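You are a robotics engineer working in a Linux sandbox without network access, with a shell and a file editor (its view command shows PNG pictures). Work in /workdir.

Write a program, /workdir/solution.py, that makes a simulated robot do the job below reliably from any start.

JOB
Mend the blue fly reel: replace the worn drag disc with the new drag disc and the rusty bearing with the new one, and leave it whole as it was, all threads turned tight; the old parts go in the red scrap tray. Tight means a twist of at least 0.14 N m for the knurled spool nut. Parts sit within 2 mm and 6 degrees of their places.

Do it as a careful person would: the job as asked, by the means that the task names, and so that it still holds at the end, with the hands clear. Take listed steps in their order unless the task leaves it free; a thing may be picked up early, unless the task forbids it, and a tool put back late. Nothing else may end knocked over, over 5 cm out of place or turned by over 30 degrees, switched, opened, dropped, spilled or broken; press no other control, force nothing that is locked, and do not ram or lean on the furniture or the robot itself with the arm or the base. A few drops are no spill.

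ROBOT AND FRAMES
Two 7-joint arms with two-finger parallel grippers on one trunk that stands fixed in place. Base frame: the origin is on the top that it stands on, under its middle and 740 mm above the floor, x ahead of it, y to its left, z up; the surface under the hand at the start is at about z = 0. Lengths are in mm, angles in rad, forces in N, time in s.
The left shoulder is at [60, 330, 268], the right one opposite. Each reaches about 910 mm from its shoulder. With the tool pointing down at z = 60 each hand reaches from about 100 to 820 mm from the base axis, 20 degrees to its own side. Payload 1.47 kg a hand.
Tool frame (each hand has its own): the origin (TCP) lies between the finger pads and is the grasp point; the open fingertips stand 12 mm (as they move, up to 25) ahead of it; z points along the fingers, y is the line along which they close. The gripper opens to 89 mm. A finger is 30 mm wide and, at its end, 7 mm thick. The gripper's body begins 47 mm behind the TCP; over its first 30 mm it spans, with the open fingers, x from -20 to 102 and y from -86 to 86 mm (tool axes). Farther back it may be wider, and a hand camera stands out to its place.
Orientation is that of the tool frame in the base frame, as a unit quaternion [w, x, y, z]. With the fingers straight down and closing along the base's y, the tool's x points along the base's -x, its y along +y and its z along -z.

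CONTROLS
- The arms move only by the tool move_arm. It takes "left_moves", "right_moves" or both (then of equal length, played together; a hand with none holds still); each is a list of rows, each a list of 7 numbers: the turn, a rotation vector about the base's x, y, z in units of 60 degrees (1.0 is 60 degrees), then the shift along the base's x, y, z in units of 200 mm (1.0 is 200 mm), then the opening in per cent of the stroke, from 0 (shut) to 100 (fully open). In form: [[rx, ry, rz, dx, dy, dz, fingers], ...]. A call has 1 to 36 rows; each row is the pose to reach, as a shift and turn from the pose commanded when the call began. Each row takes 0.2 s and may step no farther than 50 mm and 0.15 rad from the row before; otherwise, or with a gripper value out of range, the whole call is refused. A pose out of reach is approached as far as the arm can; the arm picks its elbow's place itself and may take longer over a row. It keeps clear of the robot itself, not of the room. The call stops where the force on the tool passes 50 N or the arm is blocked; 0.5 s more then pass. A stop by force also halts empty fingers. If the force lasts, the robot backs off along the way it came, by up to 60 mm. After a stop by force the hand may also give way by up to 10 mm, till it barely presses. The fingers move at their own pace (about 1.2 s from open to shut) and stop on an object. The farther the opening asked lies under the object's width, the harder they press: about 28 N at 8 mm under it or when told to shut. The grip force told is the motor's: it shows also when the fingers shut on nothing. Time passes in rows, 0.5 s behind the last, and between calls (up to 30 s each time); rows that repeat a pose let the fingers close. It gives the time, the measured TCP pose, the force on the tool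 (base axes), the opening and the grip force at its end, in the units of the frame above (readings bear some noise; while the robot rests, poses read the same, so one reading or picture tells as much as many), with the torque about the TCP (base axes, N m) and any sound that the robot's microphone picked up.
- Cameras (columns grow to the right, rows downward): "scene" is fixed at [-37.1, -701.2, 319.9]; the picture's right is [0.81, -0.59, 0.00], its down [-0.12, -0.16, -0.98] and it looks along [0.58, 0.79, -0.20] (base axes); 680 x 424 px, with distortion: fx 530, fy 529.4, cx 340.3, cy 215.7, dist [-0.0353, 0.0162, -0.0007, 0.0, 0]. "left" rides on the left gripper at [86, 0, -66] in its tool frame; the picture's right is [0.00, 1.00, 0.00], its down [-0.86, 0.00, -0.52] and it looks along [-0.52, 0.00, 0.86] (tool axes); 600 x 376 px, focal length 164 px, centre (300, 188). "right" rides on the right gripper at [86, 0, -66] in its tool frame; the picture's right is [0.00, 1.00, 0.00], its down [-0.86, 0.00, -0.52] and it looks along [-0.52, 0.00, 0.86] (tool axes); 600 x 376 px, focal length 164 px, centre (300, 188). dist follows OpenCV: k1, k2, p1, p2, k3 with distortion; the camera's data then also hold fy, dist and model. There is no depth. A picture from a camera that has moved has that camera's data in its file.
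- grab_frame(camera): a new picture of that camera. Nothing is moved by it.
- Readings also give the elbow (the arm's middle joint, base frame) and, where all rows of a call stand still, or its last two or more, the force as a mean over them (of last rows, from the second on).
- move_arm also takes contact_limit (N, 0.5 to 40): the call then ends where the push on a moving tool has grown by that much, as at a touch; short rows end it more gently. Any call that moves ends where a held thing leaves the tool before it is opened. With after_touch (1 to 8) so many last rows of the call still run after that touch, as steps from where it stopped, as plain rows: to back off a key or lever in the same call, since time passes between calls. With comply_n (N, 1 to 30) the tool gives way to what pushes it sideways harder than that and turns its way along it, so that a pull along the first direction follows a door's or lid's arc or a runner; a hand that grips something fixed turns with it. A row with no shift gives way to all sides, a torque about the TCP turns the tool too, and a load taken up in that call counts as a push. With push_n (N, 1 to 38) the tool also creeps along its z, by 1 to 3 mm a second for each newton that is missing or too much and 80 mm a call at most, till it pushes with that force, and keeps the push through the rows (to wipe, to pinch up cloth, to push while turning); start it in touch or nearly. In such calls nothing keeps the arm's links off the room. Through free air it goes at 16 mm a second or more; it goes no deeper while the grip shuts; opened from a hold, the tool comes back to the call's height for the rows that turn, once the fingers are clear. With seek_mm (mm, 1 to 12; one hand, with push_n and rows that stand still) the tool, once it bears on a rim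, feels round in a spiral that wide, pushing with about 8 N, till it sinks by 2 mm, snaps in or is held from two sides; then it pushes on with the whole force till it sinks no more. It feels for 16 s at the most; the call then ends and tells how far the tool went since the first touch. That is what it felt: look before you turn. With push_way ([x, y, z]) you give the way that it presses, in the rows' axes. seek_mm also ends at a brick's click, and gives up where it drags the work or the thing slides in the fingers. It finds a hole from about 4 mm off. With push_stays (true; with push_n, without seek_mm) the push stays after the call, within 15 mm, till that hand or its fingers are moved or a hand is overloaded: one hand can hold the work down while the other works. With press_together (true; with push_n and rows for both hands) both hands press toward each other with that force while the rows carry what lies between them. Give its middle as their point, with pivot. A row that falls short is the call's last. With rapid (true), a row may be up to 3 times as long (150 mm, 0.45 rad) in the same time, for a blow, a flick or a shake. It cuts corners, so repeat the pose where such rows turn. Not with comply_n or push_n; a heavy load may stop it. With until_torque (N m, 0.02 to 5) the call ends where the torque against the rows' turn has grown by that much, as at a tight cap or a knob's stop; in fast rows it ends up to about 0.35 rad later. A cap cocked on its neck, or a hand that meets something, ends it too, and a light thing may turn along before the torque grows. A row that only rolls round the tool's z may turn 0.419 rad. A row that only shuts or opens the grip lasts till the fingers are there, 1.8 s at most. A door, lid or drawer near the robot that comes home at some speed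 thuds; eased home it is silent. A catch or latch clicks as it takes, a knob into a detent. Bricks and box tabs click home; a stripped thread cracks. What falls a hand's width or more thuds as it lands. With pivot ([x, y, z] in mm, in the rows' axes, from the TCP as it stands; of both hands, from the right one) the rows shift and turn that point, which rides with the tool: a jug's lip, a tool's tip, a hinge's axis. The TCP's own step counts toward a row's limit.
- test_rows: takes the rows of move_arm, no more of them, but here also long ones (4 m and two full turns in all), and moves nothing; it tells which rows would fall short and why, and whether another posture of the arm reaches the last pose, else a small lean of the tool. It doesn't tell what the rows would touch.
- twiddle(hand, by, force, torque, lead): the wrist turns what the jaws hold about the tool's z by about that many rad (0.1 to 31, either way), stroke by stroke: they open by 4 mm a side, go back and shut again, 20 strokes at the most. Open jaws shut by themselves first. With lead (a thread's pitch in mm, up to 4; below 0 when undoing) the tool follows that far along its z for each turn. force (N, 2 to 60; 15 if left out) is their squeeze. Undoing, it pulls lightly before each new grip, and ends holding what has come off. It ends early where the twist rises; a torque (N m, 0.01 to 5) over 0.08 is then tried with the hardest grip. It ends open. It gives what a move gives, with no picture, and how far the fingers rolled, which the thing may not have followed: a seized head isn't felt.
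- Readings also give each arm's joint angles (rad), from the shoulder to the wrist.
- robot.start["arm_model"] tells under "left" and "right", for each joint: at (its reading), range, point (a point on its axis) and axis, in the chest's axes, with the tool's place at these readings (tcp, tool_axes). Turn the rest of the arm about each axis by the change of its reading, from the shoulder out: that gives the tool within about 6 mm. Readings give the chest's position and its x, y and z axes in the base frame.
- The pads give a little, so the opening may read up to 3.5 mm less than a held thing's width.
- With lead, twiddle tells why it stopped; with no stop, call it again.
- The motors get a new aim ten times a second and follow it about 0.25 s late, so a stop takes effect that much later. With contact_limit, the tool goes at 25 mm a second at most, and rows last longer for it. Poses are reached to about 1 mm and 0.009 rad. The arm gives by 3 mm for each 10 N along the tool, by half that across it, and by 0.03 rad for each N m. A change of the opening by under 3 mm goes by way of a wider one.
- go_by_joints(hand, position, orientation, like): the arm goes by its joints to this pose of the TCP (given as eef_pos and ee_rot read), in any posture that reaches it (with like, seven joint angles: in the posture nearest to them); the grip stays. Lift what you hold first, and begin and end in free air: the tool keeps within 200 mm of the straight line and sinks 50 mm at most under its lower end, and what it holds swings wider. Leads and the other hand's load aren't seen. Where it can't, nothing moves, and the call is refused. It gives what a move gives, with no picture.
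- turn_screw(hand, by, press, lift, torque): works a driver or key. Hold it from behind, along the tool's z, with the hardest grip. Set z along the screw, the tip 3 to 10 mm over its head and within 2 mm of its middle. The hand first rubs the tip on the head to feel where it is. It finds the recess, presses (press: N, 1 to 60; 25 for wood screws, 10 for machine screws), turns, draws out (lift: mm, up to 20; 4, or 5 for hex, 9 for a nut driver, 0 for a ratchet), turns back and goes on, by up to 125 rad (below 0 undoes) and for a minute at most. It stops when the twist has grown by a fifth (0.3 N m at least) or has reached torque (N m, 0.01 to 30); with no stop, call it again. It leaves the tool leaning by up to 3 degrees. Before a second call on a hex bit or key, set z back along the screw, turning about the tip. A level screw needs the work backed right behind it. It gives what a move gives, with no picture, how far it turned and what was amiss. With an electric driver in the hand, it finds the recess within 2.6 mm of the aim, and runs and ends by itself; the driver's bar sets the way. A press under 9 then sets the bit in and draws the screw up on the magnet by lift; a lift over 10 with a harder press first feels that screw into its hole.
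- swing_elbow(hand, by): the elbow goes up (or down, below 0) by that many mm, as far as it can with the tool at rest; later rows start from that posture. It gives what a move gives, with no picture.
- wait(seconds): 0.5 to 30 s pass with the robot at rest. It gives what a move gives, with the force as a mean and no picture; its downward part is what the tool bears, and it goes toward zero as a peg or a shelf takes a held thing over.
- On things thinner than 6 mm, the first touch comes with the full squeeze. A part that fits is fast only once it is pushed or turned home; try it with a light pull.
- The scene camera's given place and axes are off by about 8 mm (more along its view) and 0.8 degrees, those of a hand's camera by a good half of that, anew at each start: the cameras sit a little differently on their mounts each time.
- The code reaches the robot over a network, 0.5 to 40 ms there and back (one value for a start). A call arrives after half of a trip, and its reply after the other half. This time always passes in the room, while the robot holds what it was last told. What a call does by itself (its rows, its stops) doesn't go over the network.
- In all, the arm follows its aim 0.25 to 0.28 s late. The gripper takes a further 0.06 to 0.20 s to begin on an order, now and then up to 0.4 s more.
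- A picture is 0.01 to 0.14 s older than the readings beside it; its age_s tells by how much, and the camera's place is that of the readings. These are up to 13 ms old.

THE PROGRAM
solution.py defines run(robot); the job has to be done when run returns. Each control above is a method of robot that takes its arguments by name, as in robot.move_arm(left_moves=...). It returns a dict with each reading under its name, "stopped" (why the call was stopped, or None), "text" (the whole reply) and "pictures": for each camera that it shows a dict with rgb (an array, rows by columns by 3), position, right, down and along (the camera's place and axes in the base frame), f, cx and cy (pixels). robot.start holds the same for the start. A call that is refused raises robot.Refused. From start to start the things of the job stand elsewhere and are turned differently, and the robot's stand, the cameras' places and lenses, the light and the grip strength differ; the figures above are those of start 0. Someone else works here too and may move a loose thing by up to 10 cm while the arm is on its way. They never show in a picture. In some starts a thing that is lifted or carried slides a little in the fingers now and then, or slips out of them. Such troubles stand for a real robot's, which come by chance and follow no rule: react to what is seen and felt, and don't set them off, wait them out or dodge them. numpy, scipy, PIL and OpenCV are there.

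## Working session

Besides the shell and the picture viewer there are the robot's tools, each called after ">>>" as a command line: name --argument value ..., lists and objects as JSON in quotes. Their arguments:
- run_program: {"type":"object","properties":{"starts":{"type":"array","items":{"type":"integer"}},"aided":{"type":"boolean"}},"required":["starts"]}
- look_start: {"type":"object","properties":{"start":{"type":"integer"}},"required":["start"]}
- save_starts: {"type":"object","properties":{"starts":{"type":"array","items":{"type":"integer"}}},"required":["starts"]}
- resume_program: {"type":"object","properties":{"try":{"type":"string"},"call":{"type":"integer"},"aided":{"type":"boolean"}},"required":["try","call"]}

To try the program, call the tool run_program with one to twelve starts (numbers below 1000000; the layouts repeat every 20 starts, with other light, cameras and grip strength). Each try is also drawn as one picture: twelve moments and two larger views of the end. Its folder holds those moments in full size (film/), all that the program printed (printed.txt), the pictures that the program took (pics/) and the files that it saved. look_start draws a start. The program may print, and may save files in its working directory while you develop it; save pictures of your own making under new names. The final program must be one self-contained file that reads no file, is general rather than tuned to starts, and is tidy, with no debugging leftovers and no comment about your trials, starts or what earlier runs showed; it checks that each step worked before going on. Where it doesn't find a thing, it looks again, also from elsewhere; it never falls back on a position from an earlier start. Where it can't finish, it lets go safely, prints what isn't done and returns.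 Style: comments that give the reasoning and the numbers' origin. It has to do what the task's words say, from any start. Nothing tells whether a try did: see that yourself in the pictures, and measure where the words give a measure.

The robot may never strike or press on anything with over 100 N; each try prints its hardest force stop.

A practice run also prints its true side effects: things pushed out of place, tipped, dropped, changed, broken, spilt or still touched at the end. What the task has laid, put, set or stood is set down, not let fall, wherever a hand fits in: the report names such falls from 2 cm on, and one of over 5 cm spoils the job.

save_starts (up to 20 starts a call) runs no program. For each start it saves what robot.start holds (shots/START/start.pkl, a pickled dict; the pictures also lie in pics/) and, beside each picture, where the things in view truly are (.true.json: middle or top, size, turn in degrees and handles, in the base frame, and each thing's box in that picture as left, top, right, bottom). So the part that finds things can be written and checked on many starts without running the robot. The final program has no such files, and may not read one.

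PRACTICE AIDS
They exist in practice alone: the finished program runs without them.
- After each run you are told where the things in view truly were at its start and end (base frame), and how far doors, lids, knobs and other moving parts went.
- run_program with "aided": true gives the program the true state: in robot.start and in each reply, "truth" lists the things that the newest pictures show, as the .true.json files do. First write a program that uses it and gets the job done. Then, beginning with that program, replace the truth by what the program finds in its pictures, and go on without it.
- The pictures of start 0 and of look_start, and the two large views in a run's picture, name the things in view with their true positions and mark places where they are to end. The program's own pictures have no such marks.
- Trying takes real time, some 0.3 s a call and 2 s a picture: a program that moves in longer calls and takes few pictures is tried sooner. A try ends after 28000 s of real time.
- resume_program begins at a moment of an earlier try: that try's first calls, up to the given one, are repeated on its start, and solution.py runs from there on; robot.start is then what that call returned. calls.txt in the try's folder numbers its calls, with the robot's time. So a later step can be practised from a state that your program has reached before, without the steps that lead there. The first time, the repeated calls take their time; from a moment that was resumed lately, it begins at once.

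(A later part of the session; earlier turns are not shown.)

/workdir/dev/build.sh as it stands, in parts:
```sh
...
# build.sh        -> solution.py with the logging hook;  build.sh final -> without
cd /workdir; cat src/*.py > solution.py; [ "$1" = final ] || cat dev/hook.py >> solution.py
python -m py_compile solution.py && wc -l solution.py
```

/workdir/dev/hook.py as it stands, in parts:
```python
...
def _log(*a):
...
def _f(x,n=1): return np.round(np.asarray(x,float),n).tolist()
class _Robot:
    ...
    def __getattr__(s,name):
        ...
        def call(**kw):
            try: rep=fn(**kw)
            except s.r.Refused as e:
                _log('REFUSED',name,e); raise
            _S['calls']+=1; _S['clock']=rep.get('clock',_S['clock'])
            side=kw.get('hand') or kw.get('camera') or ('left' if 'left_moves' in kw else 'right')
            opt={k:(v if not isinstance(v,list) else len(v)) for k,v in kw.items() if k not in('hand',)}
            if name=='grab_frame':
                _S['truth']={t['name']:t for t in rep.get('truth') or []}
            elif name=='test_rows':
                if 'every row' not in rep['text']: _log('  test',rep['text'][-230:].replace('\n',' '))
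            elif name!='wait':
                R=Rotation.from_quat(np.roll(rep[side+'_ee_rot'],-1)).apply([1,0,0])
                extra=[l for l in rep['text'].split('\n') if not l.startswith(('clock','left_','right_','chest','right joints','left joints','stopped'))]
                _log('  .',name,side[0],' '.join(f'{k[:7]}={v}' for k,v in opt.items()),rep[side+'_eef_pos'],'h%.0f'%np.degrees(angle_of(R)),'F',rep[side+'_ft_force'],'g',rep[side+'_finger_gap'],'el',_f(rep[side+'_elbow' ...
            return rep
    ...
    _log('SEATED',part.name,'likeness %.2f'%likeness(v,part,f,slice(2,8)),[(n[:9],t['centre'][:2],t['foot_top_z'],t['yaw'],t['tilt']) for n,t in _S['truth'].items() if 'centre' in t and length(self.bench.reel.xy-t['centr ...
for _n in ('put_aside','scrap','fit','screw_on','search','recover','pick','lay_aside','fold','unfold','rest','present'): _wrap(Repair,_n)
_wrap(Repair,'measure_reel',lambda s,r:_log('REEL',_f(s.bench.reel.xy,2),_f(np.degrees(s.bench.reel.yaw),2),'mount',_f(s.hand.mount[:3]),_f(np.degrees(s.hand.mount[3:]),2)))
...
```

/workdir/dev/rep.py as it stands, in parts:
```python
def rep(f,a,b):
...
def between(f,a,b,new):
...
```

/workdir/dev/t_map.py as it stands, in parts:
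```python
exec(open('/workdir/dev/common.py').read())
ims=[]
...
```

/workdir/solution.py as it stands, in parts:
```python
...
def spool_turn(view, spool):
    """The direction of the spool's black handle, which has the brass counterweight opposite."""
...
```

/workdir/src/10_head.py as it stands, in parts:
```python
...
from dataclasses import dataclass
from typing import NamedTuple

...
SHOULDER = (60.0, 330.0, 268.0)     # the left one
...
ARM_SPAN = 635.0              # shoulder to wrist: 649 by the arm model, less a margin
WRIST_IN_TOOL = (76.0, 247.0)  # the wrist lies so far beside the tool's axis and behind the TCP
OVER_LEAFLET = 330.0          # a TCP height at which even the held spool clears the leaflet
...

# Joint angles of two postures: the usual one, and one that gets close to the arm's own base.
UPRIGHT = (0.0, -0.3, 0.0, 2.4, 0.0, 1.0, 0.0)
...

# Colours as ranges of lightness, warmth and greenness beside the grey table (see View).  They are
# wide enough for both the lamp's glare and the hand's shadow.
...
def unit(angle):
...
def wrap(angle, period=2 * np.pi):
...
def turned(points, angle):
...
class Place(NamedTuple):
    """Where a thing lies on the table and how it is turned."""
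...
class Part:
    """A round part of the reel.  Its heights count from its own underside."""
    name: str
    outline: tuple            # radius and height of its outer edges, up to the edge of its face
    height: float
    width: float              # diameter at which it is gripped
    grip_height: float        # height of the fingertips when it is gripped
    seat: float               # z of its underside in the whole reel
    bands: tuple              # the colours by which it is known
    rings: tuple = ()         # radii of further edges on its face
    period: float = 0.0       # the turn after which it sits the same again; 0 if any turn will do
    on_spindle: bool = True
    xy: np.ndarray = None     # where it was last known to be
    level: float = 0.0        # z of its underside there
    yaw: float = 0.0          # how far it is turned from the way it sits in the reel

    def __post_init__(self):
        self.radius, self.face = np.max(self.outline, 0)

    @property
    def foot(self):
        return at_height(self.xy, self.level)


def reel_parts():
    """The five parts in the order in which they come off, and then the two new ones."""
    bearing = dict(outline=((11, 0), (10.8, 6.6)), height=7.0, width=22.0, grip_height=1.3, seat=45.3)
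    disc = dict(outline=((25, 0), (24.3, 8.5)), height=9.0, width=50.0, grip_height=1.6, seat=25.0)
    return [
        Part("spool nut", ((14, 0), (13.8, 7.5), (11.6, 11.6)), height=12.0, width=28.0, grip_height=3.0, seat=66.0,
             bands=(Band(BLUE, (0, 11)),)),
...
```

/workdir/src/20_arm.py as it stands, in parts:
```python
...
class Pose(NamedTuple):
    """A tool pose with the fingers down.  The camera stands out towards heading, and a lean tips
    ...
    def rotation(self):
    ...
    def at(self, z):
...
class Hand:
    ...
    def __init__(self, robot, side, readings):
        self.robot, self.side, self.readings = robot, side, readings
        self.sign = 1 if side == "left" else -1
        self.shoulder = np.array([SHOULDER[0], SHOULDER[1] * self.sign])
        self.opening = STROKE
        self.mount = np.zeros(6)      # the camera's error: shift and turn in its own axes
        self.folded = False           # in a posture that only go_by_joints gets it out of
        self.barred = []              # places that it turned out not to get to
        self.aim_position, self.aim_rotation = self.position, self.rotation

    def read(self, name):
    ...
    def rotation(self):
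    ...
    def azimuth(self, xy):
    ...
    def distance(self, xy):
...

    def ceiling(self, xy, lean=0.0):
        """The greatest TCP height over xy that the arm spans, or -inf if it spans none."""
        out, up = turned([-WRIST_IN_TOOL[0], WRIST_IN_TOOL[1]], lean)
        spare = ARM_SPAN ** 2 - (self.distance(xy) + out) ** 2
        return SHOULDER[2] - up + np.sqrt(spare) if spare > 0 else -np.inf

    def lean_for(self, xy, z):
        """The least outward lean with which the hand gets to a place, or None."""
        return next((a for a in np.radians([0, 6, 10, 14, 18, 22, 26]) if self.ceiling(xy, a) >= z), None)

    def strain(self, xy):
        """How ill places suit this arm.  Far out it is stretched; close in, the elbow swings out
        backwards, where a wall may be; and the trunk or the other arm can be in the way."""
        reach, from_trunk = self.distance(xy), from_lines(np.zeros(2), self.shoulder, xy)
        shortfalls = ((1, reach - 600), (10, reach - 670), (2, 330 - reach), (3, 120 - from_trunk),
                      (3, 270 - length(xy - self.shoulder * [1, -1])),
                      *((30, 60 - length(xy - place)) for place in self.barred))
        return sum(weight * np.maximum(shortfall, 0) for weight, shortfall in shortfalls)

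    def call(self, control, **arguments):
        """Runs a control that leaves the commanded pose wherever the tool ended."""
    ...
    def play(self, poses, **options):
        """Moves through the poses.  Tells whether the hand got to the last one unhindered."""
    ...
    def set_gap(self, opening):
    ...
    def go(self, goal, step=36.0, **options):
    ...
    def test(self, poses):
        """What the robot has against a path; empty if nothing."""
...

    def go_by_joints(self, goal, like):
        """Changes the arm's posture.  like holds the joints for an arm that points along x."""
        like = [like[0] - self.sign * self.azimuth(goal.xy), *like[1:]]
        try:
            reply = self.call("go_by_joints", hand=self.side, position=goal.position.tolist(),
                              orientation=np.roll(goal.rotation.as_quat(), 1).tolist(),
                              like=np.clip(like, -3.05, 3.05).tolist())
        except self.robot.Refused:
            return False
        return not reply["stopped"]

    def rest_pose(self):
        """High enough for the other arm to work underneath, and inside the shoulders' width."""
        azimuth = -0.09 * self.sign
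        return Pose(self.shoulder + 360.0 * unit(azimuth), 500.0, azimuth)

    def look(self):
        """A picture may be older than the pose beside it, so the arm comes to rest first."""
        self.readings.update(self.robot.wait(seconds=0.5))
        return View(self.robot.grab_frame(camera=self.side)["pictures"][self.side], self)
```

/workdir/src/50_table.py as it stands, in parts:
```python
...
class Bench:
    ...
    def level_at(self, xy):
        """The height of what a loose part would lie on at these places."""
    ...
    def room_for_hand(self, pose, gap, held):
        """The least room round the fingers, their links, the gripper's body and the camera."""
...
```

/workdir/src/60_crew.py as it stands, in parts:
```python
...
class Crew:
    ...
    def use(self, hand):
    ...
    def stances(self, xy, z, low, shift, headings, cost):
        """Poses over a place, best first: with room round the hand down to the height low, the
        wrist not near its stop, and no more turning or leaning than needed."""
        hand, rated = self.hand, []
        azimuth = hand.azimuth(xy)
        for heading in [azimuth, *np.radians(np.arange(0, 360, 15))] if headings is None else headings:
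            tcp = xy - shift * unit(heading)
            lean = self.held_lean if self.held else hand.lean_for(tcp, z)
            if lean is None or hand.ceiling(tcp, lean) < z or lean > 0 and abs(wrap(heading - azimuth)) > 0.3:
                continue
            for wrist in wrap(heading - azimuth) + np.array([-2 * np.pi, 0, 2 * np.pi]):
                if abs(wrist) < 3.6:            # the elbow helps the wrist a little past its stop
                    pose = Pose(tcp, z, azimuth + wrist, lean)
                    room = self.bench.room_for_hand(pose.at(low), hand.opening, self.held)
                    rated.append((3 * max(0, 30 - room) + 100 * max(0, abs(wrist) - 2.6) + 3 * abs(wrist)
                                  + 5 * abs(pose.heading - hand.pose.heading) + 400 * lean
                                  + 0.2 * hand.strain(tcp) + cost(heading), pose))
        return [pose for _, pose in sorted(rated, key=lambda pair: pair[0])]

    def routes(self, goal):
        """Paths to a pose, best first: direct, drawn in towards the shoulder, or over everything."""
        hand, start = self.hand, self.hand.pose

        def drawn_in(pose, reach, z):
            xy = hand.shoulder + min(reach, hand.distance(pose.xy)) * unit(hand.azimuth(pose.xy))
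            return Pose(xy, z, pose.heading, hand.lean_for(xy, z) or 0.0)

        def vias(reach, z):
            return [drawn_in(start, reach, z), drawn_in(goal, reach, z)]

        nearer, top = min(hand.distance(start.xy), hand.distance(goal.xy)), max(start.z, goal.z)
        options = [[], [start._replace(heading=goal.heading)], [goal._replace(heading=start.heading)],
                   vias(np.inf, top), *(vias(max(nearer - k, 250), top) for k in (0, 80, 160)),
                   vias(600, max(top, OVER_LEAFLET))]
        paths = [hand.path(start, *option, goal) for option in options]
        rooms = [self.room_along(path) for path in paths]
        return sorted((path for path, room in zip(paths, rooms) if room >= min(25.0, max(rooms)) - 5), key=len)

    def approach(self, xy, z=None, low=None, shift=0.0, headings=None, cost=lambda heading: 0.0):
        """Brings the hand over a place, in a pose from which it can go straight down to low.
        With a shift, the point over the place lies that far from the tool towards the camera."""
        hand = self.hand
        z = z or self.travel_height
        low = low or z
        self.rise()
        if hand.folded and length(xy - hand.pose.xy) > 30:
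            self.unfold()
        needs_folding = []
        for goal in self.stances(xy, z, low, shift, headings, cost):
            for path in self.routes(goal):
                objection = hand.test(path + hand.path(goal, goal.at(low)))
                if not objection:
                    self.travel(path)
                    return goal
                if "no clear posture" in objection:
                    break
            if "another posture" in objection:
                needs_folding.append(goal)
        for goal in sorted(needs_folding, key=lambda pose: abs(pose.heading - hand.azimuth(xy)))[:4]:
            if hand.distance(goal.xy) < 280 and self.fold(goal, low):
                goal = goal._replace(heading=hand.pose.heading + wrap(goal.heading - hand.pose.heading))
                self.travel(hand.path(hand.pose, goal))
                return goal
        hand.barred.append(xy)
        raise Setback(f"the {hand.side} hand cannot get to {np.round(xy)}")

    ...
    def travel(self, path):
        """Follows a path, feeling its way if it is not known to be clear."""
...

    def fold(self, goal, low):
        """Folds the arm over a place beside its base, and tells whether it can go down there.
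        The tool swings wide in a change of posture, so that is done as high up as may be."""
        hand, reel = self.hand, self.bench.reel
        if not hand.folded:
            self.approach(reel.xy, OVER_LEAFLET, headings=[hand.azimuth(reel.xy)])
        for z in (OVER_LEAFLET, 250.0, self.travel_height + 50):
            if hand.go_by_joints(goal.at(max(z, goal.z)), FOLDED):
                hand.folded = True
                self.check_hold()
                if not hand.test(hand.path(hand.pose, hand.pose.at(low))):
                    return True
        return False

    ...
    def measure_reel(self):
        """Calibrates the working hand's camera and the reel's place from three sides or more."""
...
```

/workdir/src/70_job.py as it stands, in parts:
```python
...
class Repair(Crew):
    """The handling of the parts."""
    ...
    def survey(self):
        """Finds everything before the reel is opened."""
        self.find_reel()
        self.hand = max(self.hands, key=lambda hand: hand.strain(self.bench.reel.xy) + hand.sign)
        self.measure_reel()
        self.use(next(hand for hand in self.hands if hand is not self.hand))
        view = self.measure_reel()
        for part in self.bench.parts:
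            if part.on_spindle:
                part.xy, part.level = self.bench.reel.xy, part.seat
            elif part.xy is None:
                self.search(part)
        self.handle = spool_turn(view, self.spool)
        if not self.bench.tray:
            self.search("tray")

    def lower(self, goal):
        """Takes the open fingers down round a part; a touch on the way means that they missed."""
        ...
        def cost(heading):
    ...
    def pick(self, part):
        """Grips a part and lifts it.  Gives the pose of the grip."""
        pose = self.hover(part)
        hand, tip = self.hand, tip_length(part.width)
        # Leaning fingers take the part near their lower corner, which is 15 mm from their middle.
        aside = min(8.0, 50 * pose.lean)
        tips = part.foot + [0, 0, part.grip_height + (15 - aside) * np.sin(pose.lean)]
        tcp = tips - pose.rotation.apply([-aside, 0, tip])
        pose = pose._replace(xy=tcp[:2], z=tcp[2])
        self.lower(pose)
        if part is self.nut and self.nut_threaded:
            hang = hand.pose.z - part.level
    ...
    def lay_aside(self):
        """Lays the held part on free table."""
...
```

```bash
cd /workdir && cat > dev/seg <<'EOF'
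#!/bin/sh
# seg run from to [width]
awk -v a=$2 -v b=$3 '{n=substr($1,2)+0} n>=a&&n<=b' runs/$1/log.txt | grep -v '!! \(present\|fit\|put_aside\|screw\|scrap\)\|\] PIC .*[a-z] $\|PUT_ASIDE\|\] FIT\|PRESENT' | sed -E 's/; the commanded pose is now the measured one//; s/move_arm //; s/stopped in row/STOP/; s/ \((left|right) hand\)//; s/the force on the tool changed by as much as was asked/contact/; s/tool went since the first touch/went/; s/test .*\(row/test (/; s/; it does with.*//; s/the arm would //; s/ of the arm reaches the last pose//; s/ reaches the last pose from here//; s/(left_mo|right_m)=/n/; s/\.0([],])/\1/g' | awk '/ test /{k=$0; sub(/.*test \( [0-9]*:/,"",k); gsub(/short by [^;]*;/,"",k); c[k]++; next} {for(k in c) print "     test x" c[k] k; delete c; print} END{for(k in c) print "     test x" c[k] k}' | cut -c1-${4:-200}
EOF
dev/seg 012_start6 0 46; echo; grep -n 'FOLD' runs/012_start2/log.txt | head -3; dev/seg 012_start2 215 345 | head -60
```

```text
[0 0]    sees new drag disc [145, -231, 0] e[-8.3, 1.1] | new bearing [251, -231, 0] e[-7.5, -0.9]
[0 0]    sees (unseen new bearing [258, -230, 4] t0)
[1 3]   . r n7 [253.2, -680.3, 499.9] h180 F [0.1, -0.9, 0.2] g 89.0 el [79, -346, 568] 
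[2 5]   . l n5 [462.4, 25.5, 489.9] h180 F [0.4, 0, 0.3] g 88.9 el [181, 248, 529] 
[2 5] REST right
[4 9]   . r n20 [422.1, -407.1, 499.6] h-43 F [-0.6, -0.6, -0.2] g 89.0 el [65, -284, 560] 
[5 11]   . r n7 [418.8, -297.9, 500] h5 F [0.3, 0.3, -0.4] g 89.0 el [47, -266, 558] 
[7 12]    sees new drag disc [162, -223, 0] e[9.2, 8.8] | new bearing [267, -222, 0] e[9.5, 8.4] | tray [259, 261]
[7 12] REST left
[9 18]   . l n20 [444, 244.6, 497.8] h-46 F [0.4, -0.3, -0.3] g 88.9 el [74, 327, 564] 
[10 20]   . l n6 [418.6, 297.7, 499.6] h-5 F [0, -0.7, 0.3] g 88.9 el [44, 336, 563] 
[12 21]    sees new drag disc [156, -236, 0] e[3.3, -4.2] | new bearing [262, -235, 0] e[4.2, -5.5] | tray [251, 247]
[14 26]   . l n16 [107.6, -50.9, 329] h15 F [0, -0.3, -0.3] g 88.9 el [-42, 347, 548] 
[16 27]    sees new drag disc [156, -234, 0] e[3.4, -2] | new bearing [261, -233, 0] e[3.2, -2.8]
[16 27] MEASURE_REEL right
     test x28 meet the other arm;  no clear posture
[44 27] !! measure_reel Setback('the right hand cannot get to [150. -52.]')
[44 27] REST right
[46 30]   . r n1 [419, -298, 500.1] h5 F [0.5, 0.6, -0.1] g 89.0 el [47, -266, 558] 
[46 30] END cpu 7

384:[377 546] FOLD right
400:[396 577] UNFOLD right
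408:[399 580] UNFOLD right
[215 532]   . l n1 [197.6, -99.8, 63.9] h15 F [-0.1, 0.7, -0.6] g 25.7 el [103, 226, 544] 
[216 535]   . l n6 contact=20 [196.7, -100.9, 115.1] h15 F [0.8, -0.9, 0] g 25.7 el [91, 253, 555] 
[216 535] CHECK_SEATED left clutch plate
[217 536]   . l n1 [196.8, -101, 115] h15 F [0.3, 0.5, -0.4] g 88.8 el [91, 253, 555] 
[219 537]    sees spool nut [229, 44, 0] e[0.4, -0.9]
[219 537] SEATED clutch plate likeness 0.89 [('new drag ', [198, -100], [25, 34], -90, 0), ('clutch pl', [198, -100], [34, 45], -90, 0)]
[219 537] STEP new bearing cpu 23
[219 537] PICK left new bearing
[219 537] REST left
[221 543]   . l n20 [394, 194, 501] h-0 F [0.4, 0, 0.4] g 88.8 el [58, 361, 565] 
[222 544]   . l n4 [418.6, 297.3, 498.4] h-5 F [-0.4, 0.6, 1] g 88.8 el [53, 377, 558] 
[223 546]   . r n1 [419.8, -298.5, 499.9] h5 F [-0.3, 1.4, 0.6] g 35.3 el [46, -325, 565] 
     test x119 joint 2, 4 at its end (1 is at the shoulder);  another posture)
     test x3 meet the robot's body;  another posture)
```

```bash
cd /workdir && dev/seg 012_start2 375 402 330; grep -n 'go_by_joints' runs/012_start2/calls.txt | cut -c1-400 | head -3; echo ======; dev/lg runs/012_start3 100 | grep -v '!! \(present\|fit\)' | sed -n 5,40p
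```

```text
     test x3 meet the robot's body;  no clear posture
[377 546] FOLD right
[379 551]   . r n11 [198.7, -99.7, 328.6] h59 F [-0.1, -0.8, -0.2] g 35.3 el [-107, -388, 509] 
[380 556]   . go_by_joints r positio=3 orienta=4 like=7 [12.1, -175.9, 330.3] h107 F [-0.3, 0.4, 0.2] g 35.3 el [237, -324, 508] 
[382 558]   . r n6 [13.1, -173, 116.7] h107 F [0.6, 0.2, -0.3] g 35.3 el [175, -332, 541] 
[385 560]    sees new bearing [11, -176, 0] e[-0.5, -0]
[386 562]   . r n1 [10.8, -177.2, 115.8] h108 F [0.2, 0.6, -0.3] g 35.3 el [173, -334, 545] 
[387 566]   . r n16 contact=6 [11, -178.2, 40.7] h108 F [-0.4, -0.4, -0.1] g 35.3 el [99, -291, 560] 
[388 566]   . r n1 [10.6, -176.3, 38.9] h108 F [-0.3, -0.2, 1] g 35.3 el [97, -292, 561] 
[389 567]   . r n3 contact=6 [10.1, -178.4, 26.2] h107 F [-0.6, 0.1, 0] g 35.3 el [74, -282, 564] 
[391 570]   . r n1 [10.9, -176.6, 26.3] h107 F [0.7, -0.9, -0.3] g 35.3 el [73, -285, 562] 
[392 570]   . r n1 [11.6, -177.4, 26.4] h107 F [-0.1, 0.2, 1] g 35.3 el [72, -286, 560] 
[393 571]   . r n1 [11, -175, 26.2] h107 F [-1.2, 1, -0.6] g 35.3 el [70, -281, 563] 
[394 572]   . r n1 [11.5, -175.9, 26.2] h107 F [-0.4, 0.3, 0] g 35.3 el [70, -284, 563] 
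[395 573]   . r n1 [11.6, -175.5, 26.3] h107 F [-0.6, 0.3, -0.5] g 21.1 el [70, -282, 561] 
[396 577]   . r n10 contact=20 [9.6, -176.5, 114.9] h107 F [-1.2, 0.7, -1.2] g 21.1 el [170, -335, 548] 
[396 577] UNFOLD right
[398 579]   . r n6 [5.5, -179.7, 330.4] h107 F [-0.2, -0.2, -0.5] g 21.1 el [208, -361, 524] 
[399 580] REFUSED go_by_joints it found no way there; nothing moved
[399 580] !! unfold Setback('the right arm did not get back to its usual posture')
[399 580] RECOVER right new bearing
[399 580] LAY_ASIDE right
[399 580] UNFOLD right
[401 581]   . r n1 [6.5, -178, 330.6] h107 F [1, -0.4, -0.6] g 21.1 el [203, -361, 523] 
[401 581] REFUSED go_by_joints it found no way there; nothing moved
[401 581] !! unfold Setback('the right arm did not get back to its usual posture')
[401 581] UNFOLD right
380:380 556.0 s go_by_joints
======
[55 164] REEL [147.69, -0.2] 0.71 mount [-1.2, -0.9, -1.7] [0.03, -0.42, -0.72]
[55 164] STEP spool nut cpu 12
[74 360] STEP spool cpu 12
[91 390] STEP rusty bearing cpu 12
[91 390] REST right
[112 420] PIC v009 look_at_tray HELD true offset [0.3, -0.2] dz -0.7 tilt 0 yaw 135.0
[123 443] STEP clutch plate cpu 14
[141 478] STEP worn drag disc cpu 15
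[165 507] PIC v011 look_at_tray HELD true offset [0.2, 0.3] dz -0.3 tilt 0 yaw -120.0
[176 530] STEP new drag disc cpu 18
[176 530] REST left
[185 548] TURN True 38.1 true 37.0
[194 564] !! pick Setback('the fingers met something on their way down')
[194 564] RECOVER right new drag disc
[195 568] SEARCH right new drag disc [19.0, -104.0]
[205 579] TURN True 37.3 true 37.0
[226 615] PIC v018 present HELD true offset [0.3, 0.5] dz 0.2 tilt 0 yaw 90.0
[239 651] SEATED new drag disc likeness 0.96 [('new drag ', [148.0, 0.0], [25.0, 34.0], 90.0, 0)]
[239 651] STEP clutch plate cpu 24
[239 651] REST right
[251 671] !! pick Setback('the left hand was held up on its way')
[251 671] RECOVER left clutch plate
[251 671] SEARCH left clutch plate [244.0, -134.0]
[301 722] PIC v022 present HELD true offset [1.0, -0.3] dz -0.3 tilt 0 yaw -90.0
[310 740] SEATED clutch plate likeness 0.93 [('new drag ', [148.0, 0.0], [25.0, 34.0], 90.0, 0), ('c
[310 740] STEP new bearing cpu 28
[310 740] REST left
[401 750] FOLD right
[407 762] REFUSED go_by_joints it found no way there; nothing moved
[407 762] FOLD right
[411 764] REFUSED go_by_joints it found no way there; nothing moved
[411 764] FOLD right
[415 766] REFUSED go_by_joints it found no way there; nothing moved
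[415 766] FOLD right
[419 768] REFUSED go_by_joints it found no way there; nothing moved
[419 768] !! pick Setback('the right hand cannot get to [  57. -205.]')
```

```bash
cd /workdir && dev/seg 012_start3 0 55 150 | grep -v sees; dev/seg 012_start3 186 194 250;  dev/seg 012_start3 244 251 300; dev/seg 012_start3 401 407 200
```

```text
[1 3]   . r n5 [404.7, -225.8, 502.8] h-180 F [0.2, 0.1, 0.1] g 88.8 el [85, -410, 554] 
[3 6]   . l n5 [351.9, 175.3, 500.6] h180 F [0.3, -0.2, 0.5] g 88.8 el [52, 392, 562] 
[3 6] REST right
[5 11]   . r n20 [416.3, -278.5, 497.7] h46 F [0.2, -0.2, -0.2] g 88.8 el [56, -382, 563] 
[7 14]   . r n6 [418.3, -297.4, 500.8] h5 F [-1.3, -0.6, -0.2] g 88.8 el [54, -376, 566] 
[9 15] REST left
[11 20]   . l n20 [407.2, 265.1, 500.3] h-46 F [0, 0.3, 0.4] g 88.8 el [43, 362, 564] 
[12 22]   . l n6 [418.1, 297.6, 498.2] h-5 F [0.5, -0.7, -1.2] g 88.8 el [47, 355, 563] 
[14 23] MEASURE_REEL left
[16 46]   . l n16 contact=6 [136.6, 35.7, 169.9] h-75 F [0.5, -0.1, 0.4] g 88.8 el [4, 414, 547] 
[20 54]   . l n20 contact=6 [119.3, 86.7, 170.1] h45 F [-0.3, -0.6, -0.1] g 88.8 el [-121, 432, 479] 
[21 59]   . l n4 contact=6 [141.3, -4.7, 114.7] h45 F [0.3, 0.6, -0.4] g 88.8 el [-33, 324, 548] 
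[25 66]   . l n20 [144.3, -2.3, 329.4] h-49 F [-0.1, -0.5, -0.4] g 88.8 el [-26, 390, 546] 
[26 70]   . l n20 [146.8, -1.1, 330.4] h175 F [-0.5, 0, 0.4] g 88.8 el [36, 411, 553] 
[27 73]   . l n12 [150, 1.3, 112.7] h135 F [0.2, 0.6, 0.8] g 88.8 el [60, 349, 566] 
[30 76] REEL [147.55, 0.01] -0.21 mount [-5.9, 1.6, 4.3] [0, 0.33, 0.59]
[30 76] REST left
[31 78]   . l n1 contact=20 [148.8, 0.5, 116.5] h135 F [-0.7, -0.2, 0.2] g 88.8 el [61, 355, 563] 
[33 82]   . l n20 [256.1, 43.2, 503.5] h-163 F [-0.3, -0.8, 0.6] g 88.8 el [57, 359, 565] 
[35 88]   . l n20 [411, 257.7, 498.4] h-26 F [-0.4, 0.2, -0.4] g 88.8 el [45, 359, 563] 
[36 90]   . l n4 [418.1, 298.1, 499.5] h-5 F [0.3, 0, -0.2] g 88.8 el [49, 363, 564] 
[36 90] MEASURE_REEL right
[38 116]   . r n20 contact=6 [139.8, -36.3, 269.6] h75 F [-0.3, 0, -0.1] g 88.8 el [13, -446, 538] 
[40 122]   . r n3 contact=6 [137.3, -41.3, 171.6] h75 F [-0.1, -0.5, 0.1] g 88.8 el [21, -429, 546] 
[45 136]   . r n20 contact=6 [142.8, -13.9, 328.1] h177 F [0.7, -0.4, -1] g 88.8 el [80, -430, 548] 
[46 146]   . r n13 contact=6 [147.1, -1.6, 113] h-135 F [0, 0, -0.9] g 88.8 el [96, -363, 560] 
[50 153]   . r n20 [146.7, -1.2, 329.6] h137 F [0.3, 0.2, 0] g 88.8 el [63, -418, 553] 
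[51 158]   . r n20 [147.3, 0.1, 330.2] h2 F [1, -1.3, 0.2] g 88.8 el [8, -402, 548] 
[52 161]   . r n13 [147.1, -1, 111.8] h-45 F [-1, -1.4, -0.5] g 88.8 el [21, -337, 563] 
[55 164] REEL [147.69, -0.2] 0.71 mount [-1.2, -0.9, -1.7] [0.03, -0.42, -0.72]
[55 164] STEP spool nut cpu 12
[55 164] PICK right spool nut
[187 553]   . r n20 [19.9, -105.6, 329.7] h-90 F [-1.2, -0.5, 0] g 64.6 el [142, -506, 497] 
[188 555]   . r n6 [19.9, -101.3, 112.7] h-90 F [-0.1, 0.3, 1.1] g 64.6 el [126, -474, 521] 
[191 558]    sees clutch plate [243, -133, 0] e[-0.2, 1.9] | new drag disc [19, -104, 0] e[-0.3, -0.9] | new bearing [59, -207, 0] e[1.6, -0.6]
[192 559]   . r n1 [18.2, -105.3, 112.6] h-90 F [0.7, 0.5, -0.4] g 64.6 el [127, -478, 517] 
[193 563]   . r n15 contact=6 [17.1, -104.3, 41.5] h-90 F [0.4, 0.2, 1.3] g 64.6 el [99, -397, 558] 
[194 564] !! pick Setback('the fingers met something on their way down')
[194 564] RECOVER right new drag disc
[244 660]   . l n1 [418.3, 298.1, 501] h-6 F [0.3, 0.5, -0.4] g 32.8 el [104, 460, 533] 
     test x2 the arm is stretched;  another posture)
[248 664]   . l n20 [299.4, 63.1, 500.3] h-134 F [-0.2, 0.1, 0.1] g 32.8 el [197, 396, 522] 
[249 669]   . l n20 [240.3, -121.5, 147.2] h165 F [-0.7, -0.4, -0.4] g 32.8 el [280, 293, 465] 
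[250 670]   . l n1 [241.4, -122.2, 146.4] h165 F [0.4, 0.4, 0] g 32.8 el [294, 297, 452]  left hand out of reach, approached as far as the arm can: row 1 (row 1: joint 1 at its end (1 is at the shoulder); short by 34.0 mm and 0.0 rad)
[251 671] !! pick Setback('the left hand was held up on its way')
[251 671] RECOVER left clutch plate
[251 671] SEARCH left clutch plate [244, -134]
     test x1 meet the robot's body;  no clear posture
[401 750] FOLD right
[403 757]   . r n14 [146.2, 1.7, 330.2] h75 F [0.3, -0.2, 0.3] g 35.7 el [7, -402, 552] 
[404 761]   . go_by_joints r positio=3 orienta=4 like=7 [57.1, -205.3, 330.3] h91 F [-0.5, 0.6, -1] g 35.7 el [242, -400, 494] 
     test x1 meet the robot's body;  another posture)
[406 762]   . go_by_joints r positio=3 orienta=4 like=7 [57.3, -204.8, 249.9] h91 F [-0.2, -0.1, -0.8] g 35.7 el [247, -405, 488] 
     test x1 meet the robot's body;  another posture)
[407 762] REFUSED go_by_joints it found no way there; nothing moved
[407 762] FOLD right
```

```bash
cd /workdir && cat > /tmp/e.py <<'EOF'
import sys; sys.path.insert(0,'/workdir/dev')
from rep import *
H='src/10_head.py'; A='src/20_arm.py'; T='src/50_table.py'; C='src/60_crew.py'; J='src/70_job.py'
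between(H,"# Joint angles of two postures","# Colours as ranges","")
rep(H,"WRIST_IN_TOOL =","ARM_FOLD = 125.0              # the least level distance of the wrist from the shoulder\nWRIST_IN_TOOL =")
rep(A,"        self.folded = False           # in a posture that only go_by_joints gets it out of\n","")
between(A,"    def ceiling(","    def strain(",'''    def ceiling(self, xy, lean=0.0):
        """The greatest TCP height over xy that the arm spans, or -inf if it spans none."""
        out, up = turned([-WRIST_IN_TOOL[0], WRIST_IN_TOOL[1]], lean)
        wrist = self.distance(xy) + out
        return SHOULDER[2] - up + np.sqrt(ARM_SPAN ** 2 - wrist ** 2) if ARM_FOLD < wrist < ARM_SPAN else -np.inf

    def leans(self, xy, z):
        """The three least leans with which the hand gets to a place: outward where the arm is too
        short, inward where it does not fold far enough."""
        leans = np.radians([0, 6, 10, 14, 18, 22, 26, 30]) * np.sign(self.distance(xy) - 450)
        return [lean for lean in leans if self.ceiling(xy, lean) >= z][:3]

''')
between(A,"    def go_by_joints(","    def rest_pose",'''    @property
    def wound(self):
        """Whether the shoulder's two upright joints have crept round against each other."""
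        return abs(self.read("joint angles")[2]) > 1.7

    def unwind(self):
        """Takes the same pose in the plain posture: the arm in one plane, with the elbow up."""
        like = [-self.sign * self.azimuth(self.pose.xy), 0.0, 0.0, 1.6, 0.0, 1.6, 0.0]
        self.call("go_by_joints", hand=self.side, position=self.read("eef_pos"), orientation=self.read("ee_rot"), like=like)

''')
between(C,"            lean = self.held_lean if self.held","        return [pose for _, pose",'''            leans = [self.held_lean] if self.held else hand.leans(tcp, z)
            for lean, wrist in product(leans, wrap(heading - azimuth) + np.array([-2 * np.pi, 0, 2 * np.pi])):
                # A lean only helps along the arm; the elbow helps the wrist a little past its stop.
                if abs(wrist) < (0.3 if lean else 3.6) and hand.ceiling(tcp, lean) >= z:
                    pose = Pose(tcp, z, azimuth + wrist, lean)
                    room = self.bench.room_for_hand(pose.at(low), hand.opening, self.held)
                    rated.append((3 * max(0, 30 - room) + 100 * max(0, abs(wrist) - 2.6) + 3 * abs(wrist)
                                  + 5 * abs(pose.heading - hand.pose.heading) + 500 * np.sqrt(abs(lean))
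                                  + 0.2 * hand.strain(tcp) + cost(heading), pose))
''')
rep(H,"from typing","from itertools import product\nfrom typing")
rep(C,"return Pose(xy, z, pose.heading, hand.lean_for(xy, z) or 0.0)","return Pose(xy, z, pose.heading, *hand.leans(xy, z)[:1])")
rep(C,'''        return sorted((path for path, room in zip(paths, rooms) if room >= min(25.0, max(rooms)) - 5), key=len)
''','''        return sorted((path for path, room in zip(paths, rooms) if room >= min(25.0, max(rooms)) - 5), key=toll)
''')
rep(C,'''        nearer, top = min(''','''        def toll(path):                   # what slips out over bare table is easy to pick up again
            over_things = self.bench.level_at(np.array([pose.xy for pose in path])) > 0
            return len(path) + (5 * over_things.sum() if self.held else 0)

        nearer, top = min(''')
between(C,"        if hand.folded and length","        hand.barred.append",'''        for goal in self.stances(xy, z, low, shift, headings, cost):
            for path in self.routes(goal):
                objection = hand.test(path + hand.path(goal, goal.at(low)))
                if not objection:
                    self.travel(path)
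                    return goal
                if "no clear posture" in objection:
                    break
''')
between(C,"    def fold(","    def look(","")
between(J,"        self.hand = max(self.hands","        self.measure_reel()\n","        self.use(max(self.hands, key=lambda hand: hand.strain(self.bench.reel.xy) + hand.sign))\n")
between(J,"        aside = min(8.0, 50","        pose = pose._replace(xy=tcp",'''        aside = np.clip(60 * pose.lean, -10, 10)
        tips = part.foot + [0, 0, part.grip_height + (15 - abs(aside)) * np.sin(abs(pose.lean))]
        tcp = tips - pose.rotation.apply([-aside, 0, tip])
''')
rep('dev/hook.py',"'lay_aside','fold','unfold',","'lay_aside',")
rep('dev/hook.py',"'el',_f(rep[side+'_elbow'],0),","'el',_f(rep[side+'_elbow'],0),'j',_f(np.array(rep[side+'_joint angles'])[[0,1,2,6]]),")
EOF
python /tmp/e.py; dev/build.sh; cat >> solution.py <<'EOF'

def _exp3(robot):
    rp=Repair(robot); rp.survey()
    b=rp.bearing
    for target in (None,(12,-176),(150,-250)):
        if target:
            hand=rp.hand; rp.held_lean=0
            break
        pose=rp.pick(b); _log('LEAN',np.degrees(pose.lean)); rp.hand.look(); rp.lay_aside(); rp.look()
    h=rp.hand
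    for xy in ((12,-176),(57,-206),(150,-250),(160,-330),(0,-230),(100,-430)):
        try:
            p=rp.approach(np.array(xy,float),low=28); _log('OK',xy,np.degrees(p.lean),np.degrees(p.heading))
        except Setback as e: _log(e)
def _expw(robot):
    robot.start.update(robot.wait(seconds=0.5)); robot.start['pictures']={}
    rp=Repair(robot); h=rp.hands[1]; h.opening=h.gap
    _log(h.read('joint angles'))
    h.call('swing_elbow',hand='left',by=100); _log(h.read('joint angles'))
    h.go(Pose(h.shoulder+400*unit(-0.6),480,-0.6)); _log(h.read('joint angles'))
    h.call('swing_elbow',hand='left',by=100); _log(h.read('joint angles'))
    h.unwind(); _log(h.read('joint angles'))
    h=rp.hands[0]; _log(h.read('joint angles'))
    h.call('swing_elbow',hand='right',by=100); _log(h.read('joint angles'))
def _expn(robot):
    robot.start.update(robot.wait(seconds=0.5)); robot.start['pictures']={}
    rp=Repair(robot); h=rp.hand; h.opening=h.gap; c=np.array([198.,50]); rp.bench.reel=Place(c,0.0)
    def yaws():
        h.look(); _log('YAWS',[(n[:9],t['yaw']) for n,t in _S['truth'].items() if 'spool' in n or 'clutch' in n]); return np.radians(_S['truth']['reel spool']['yaw'])
    def tq(): 
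        r=[robot.wait(seconds=0.5)['right_wrist_torque'][2] for _ in range(4)]; return '%.3f'%np.mean(r)
    y=yaws(); rp.spool.xy,rp.spool.level=c,28.
    h.mount=np.array(MOUNT38); a=spool_turn(h.look(),rp.spool); _log('handle',np.degrees(a))
    # grip the handle and swing it
    h.set_gap(26); p=Pose(c+38*unit(a),115,a+(np.pi if abs(wrap(a-h.azimuth(c)))>2 else 0)); h.go(p); p=h.pose._replace(xy=p.xy,lean=0.0); h.go(p.at(93),step=3,contact_limit=4); h.set_gap(12.5)
    h.play([Pose(c+38*unit(a+d),93,p.heading+d) for d in np.radians(np.linspace(-2,-19,9))],contact_limit=3)
    h.set_gap(26); h.go(h.pose.at(115)); h.go(h.pose._replace(xy=c)); yaws()
    # torque of the nut
    h.set_gap(36); p=Pose(c,115,h.azimuth(c)); h.go(p); rp.lower(p.at(94.5)); _log('T0',tq()); h.set_gap(18); _log('T0',tq())
    for d in (1,2,3,4,6,8,10,13,16,20):
        h.go(p._replace(z=94.5,heading=p.heading+np.radians(d))); _log('T',d,tq())
    yaws()
MOUNT38=None
def _run0(robot):
    c=robot.start['clock']
    (_exp3 if c<1 else _expw if c<700 else _expn)(robot)
EOF
M=$(grep ' REEL' runs/012_start38/log.txt); echo "$M"; grep 'MEASURE_REEL' runs/012_start38/log.txt; L=$(echo "$M" | tail -1 | sed 's/.*mount \(\[[^]]*\]\) \(.*\)/[*\1,*np.radians(\2)]/'); sed -i "s/^MOUNT38=None/MOUNT38=$L/" solution.py; grep ^MOUNT38 solution.py
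```

```text
1334 solution.py
[26 45] REEL [197.51, 50.04] -0.34 mount [7.5, 1.9, 0.0] [0.26, -0.29, 0.34]
[43 79] REEL [197.91, 49.9] 0.57 mount [-2.8, -3.1, -0.8] [0.12, -0.09, -0.44]
[13 23] MEASURE_REEL left
[29 56] MEASURE_REEL right
MOUNT38=[*[-2.8, -3.1, -0.8],*np.radians([0.12, -0.09, -0.44])]
```

>>> run_program --starts '[3]' --aided true

```text
start 3: the program ran to its end; ended at 233 s after 127 calls; force stops 0; side effects: none; picture: runs/013_start3/film.png
truly, at the start (base frame, mm): new drag disc middle [19.0, -103.0, 5.0], turned -53.0 degrees; new bearing middle [57.0, -206.0, 4.0], turned -110.0 degrees; reel spool middle [148.0, 0.0, 52.0], turned -90.0 degrees; knurled spool nut middle [148.0, 0.0, 72.0], turned -90.0 degrees; red scrap tray top [248.0, 300.0, 4.0], turned -93.0 degrees; reel leaflet middle [416.0, -17.0, 133.0], turned -100.0 degrees; scrap tray middle [248.0, 300.0, 11.0], turned -93.0 degrees; reel oil bottle middle [478.0, -520.0, 48.0], turned -90.0 degrees
truly, at the end (base frame, mm): new drag disc middle [19.0, -103.0, 5.0], turned -53.0 degrees; new bearing middle [246.0, 137.0, 4.0], turned -125.0 degrees; reel spool middle [148.0, 0.0, 52.0], turned -90.0 degrees; knurled spool nut middle [148.0, 0.0, 72.0], turned -90.0 degrees; reel oil bottle middle [478.0, -520.0, 48.0], turned -90.0 degrees
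```

>>> resume_program --try "012_start3" --call 244 --aided true

```text
start 3: the program ran to its end; ended at 668 s after 7 calls; force stops 0; side effects: none; picture: runs/014_start3/film.png
truly, at the start (base frame, mm): new drag disc middle [19.0, -103.0, 5.0], turned -53.0 degrees; new bearing middle [57.0, -206.0, 4.0], turned -110.0 degrees; reel spool middle [148.0, 0.0, 52.0], turned -90.0 degrees; knurled spool nut middle [148.0, 0.0, 72.0], turned -90.0 degrees; red scrap tray top [248.0, 300.0, 4.0], turned -93.0 degrees; reel leaflet middle [416.0, -17.0, 133.0], turned -100.0 degrees; scrap tray middle [248.0, 300.0, 11.0], turned -93.0 degrees; reel oil bottle middle [478.0, -520.0, 48.0], turned -90.0 degrees
truly, at the end (base frame, mm): new drag disc middle [148.0, 0.0, 30.0], turned 90.0 degrees; clutch plate middle [243.0, -135.0, 6.0], turned 60.0 degrees; new bearing middle [57.0, -206.0, 4.0], turned -110.0 degrees; reel spool middle [395.0, -343.0, 24.0], turned -150.0 degrees; knurled spool nut middle [261.0, 150.0, 6.0], turned -30.0 degrees; worn drag disc middle [247.0, 283.0, 9.0], turned 30.0 degrees; rusty bearing middle [250.0, 335.0, 8.0], turned -75.0 degrees; red scrap tray top [248.0, 300.0, 4.0], turned -93.0 degrees; reel leaflet middle [416.0, -17.0, 133.0], turned -100.0 degrees
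```

>>> resume_program --try "012_start38" --call 320 --aided true

```text
start 38: the program ran to its end; ended at 966 s after 82 calls; force stops 0; side effects: service nut is still touched; picture: runs/015_start38/film.png
truly, at the start (base frame, mm): new drag disc middle [30.0, -135.0, 5.0], turned 3.0 degrees; new bearing middle [215.0, -99.0, 4.0], turned -77.0 degrees; reel spool middle [198.0, 50.0, 52.0], turned -90.0 degrees; knurled spool nut middle [198.0, 50.0, 72.0], turned -90.0 degrees; red scrap tray top [298.0, 350.0, 4.0], turned -93.0 degrees; reel leaflet middle [446.0, -48.0, 133.0], turned -101.0 degrees; scrap tray middle [298.0, 350.0, 11.0], turned -93.0 degrees
truly, at the end (base frame, mm): new bearing middle [198.0, 50.0, 49.0], turned -78.0 degrees; reel spool middle [198.0, 50.0, 52.0], turned -88.0 degrees; knurled spool nut middle [198.0, 50.0, 72.0], turned 37.0 degrees; worn drag disc middle [299.0, 367.0, 9.0], turned -75.0 degrees; rusty bearing middle [294.0, 317.0, 8.0], turned -76.0 degrees; red scrap tray top [298.0, 350.0, 4.0], turned -93.0 degrees; reel leaflet middle [446.0, -48.0, 133.0], turned -101.0 degrees; scrap tray middle [298.0, 350.0, 11.0], turned -93.0 degrees
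```

```bash
cd /workdir; ls; ls runs | tail -30; wc -l src/*; grep -h 'LEAN\|OK\|cannot' runs/013_start3/log.txt runs/013_start3/printed.txt | cut -c1-200 | head -40
```

```text
__pycache__
dev
pics
runs
shots
solution.py
src
start0
007_start3
008_start0
009_start1
010_start1
010_start15
010_start3
010_start9
011_start0
011_start10
011_start13
011_start19
011_start2
011_start3
011_start38
011_start4
011_start5
011_start6
011_start7
011_start8
012_start13
012_start19
012_start2
012_start3
012_start38
012_start5
012_start6
012_start7
013_start3
014_start3
015_start38
  176 src/10_head.py
  197 src/20_arm.py
   86 src/30_view.py
  174 src/40_find.py
   98 src/50_table.py
  209 src/60_crew.py
  301 src/70_job.py
 1241 total
[67 177] LEAN -18.0
[82 204] OK (12, -176) -10.0 119.99999999999999
[84 205] OK (57, -206) -18.0 91.38591785081219
[87 209] OK (150, -250) -22.0 45.00000000000001
[119 209] the right hand cannot get to [ 160. -330.]
[122 214] OK (0, -230) -22.0 120.96375653207352
[127 234] OK (100, -430) -22.0 -60.000000000000036
```

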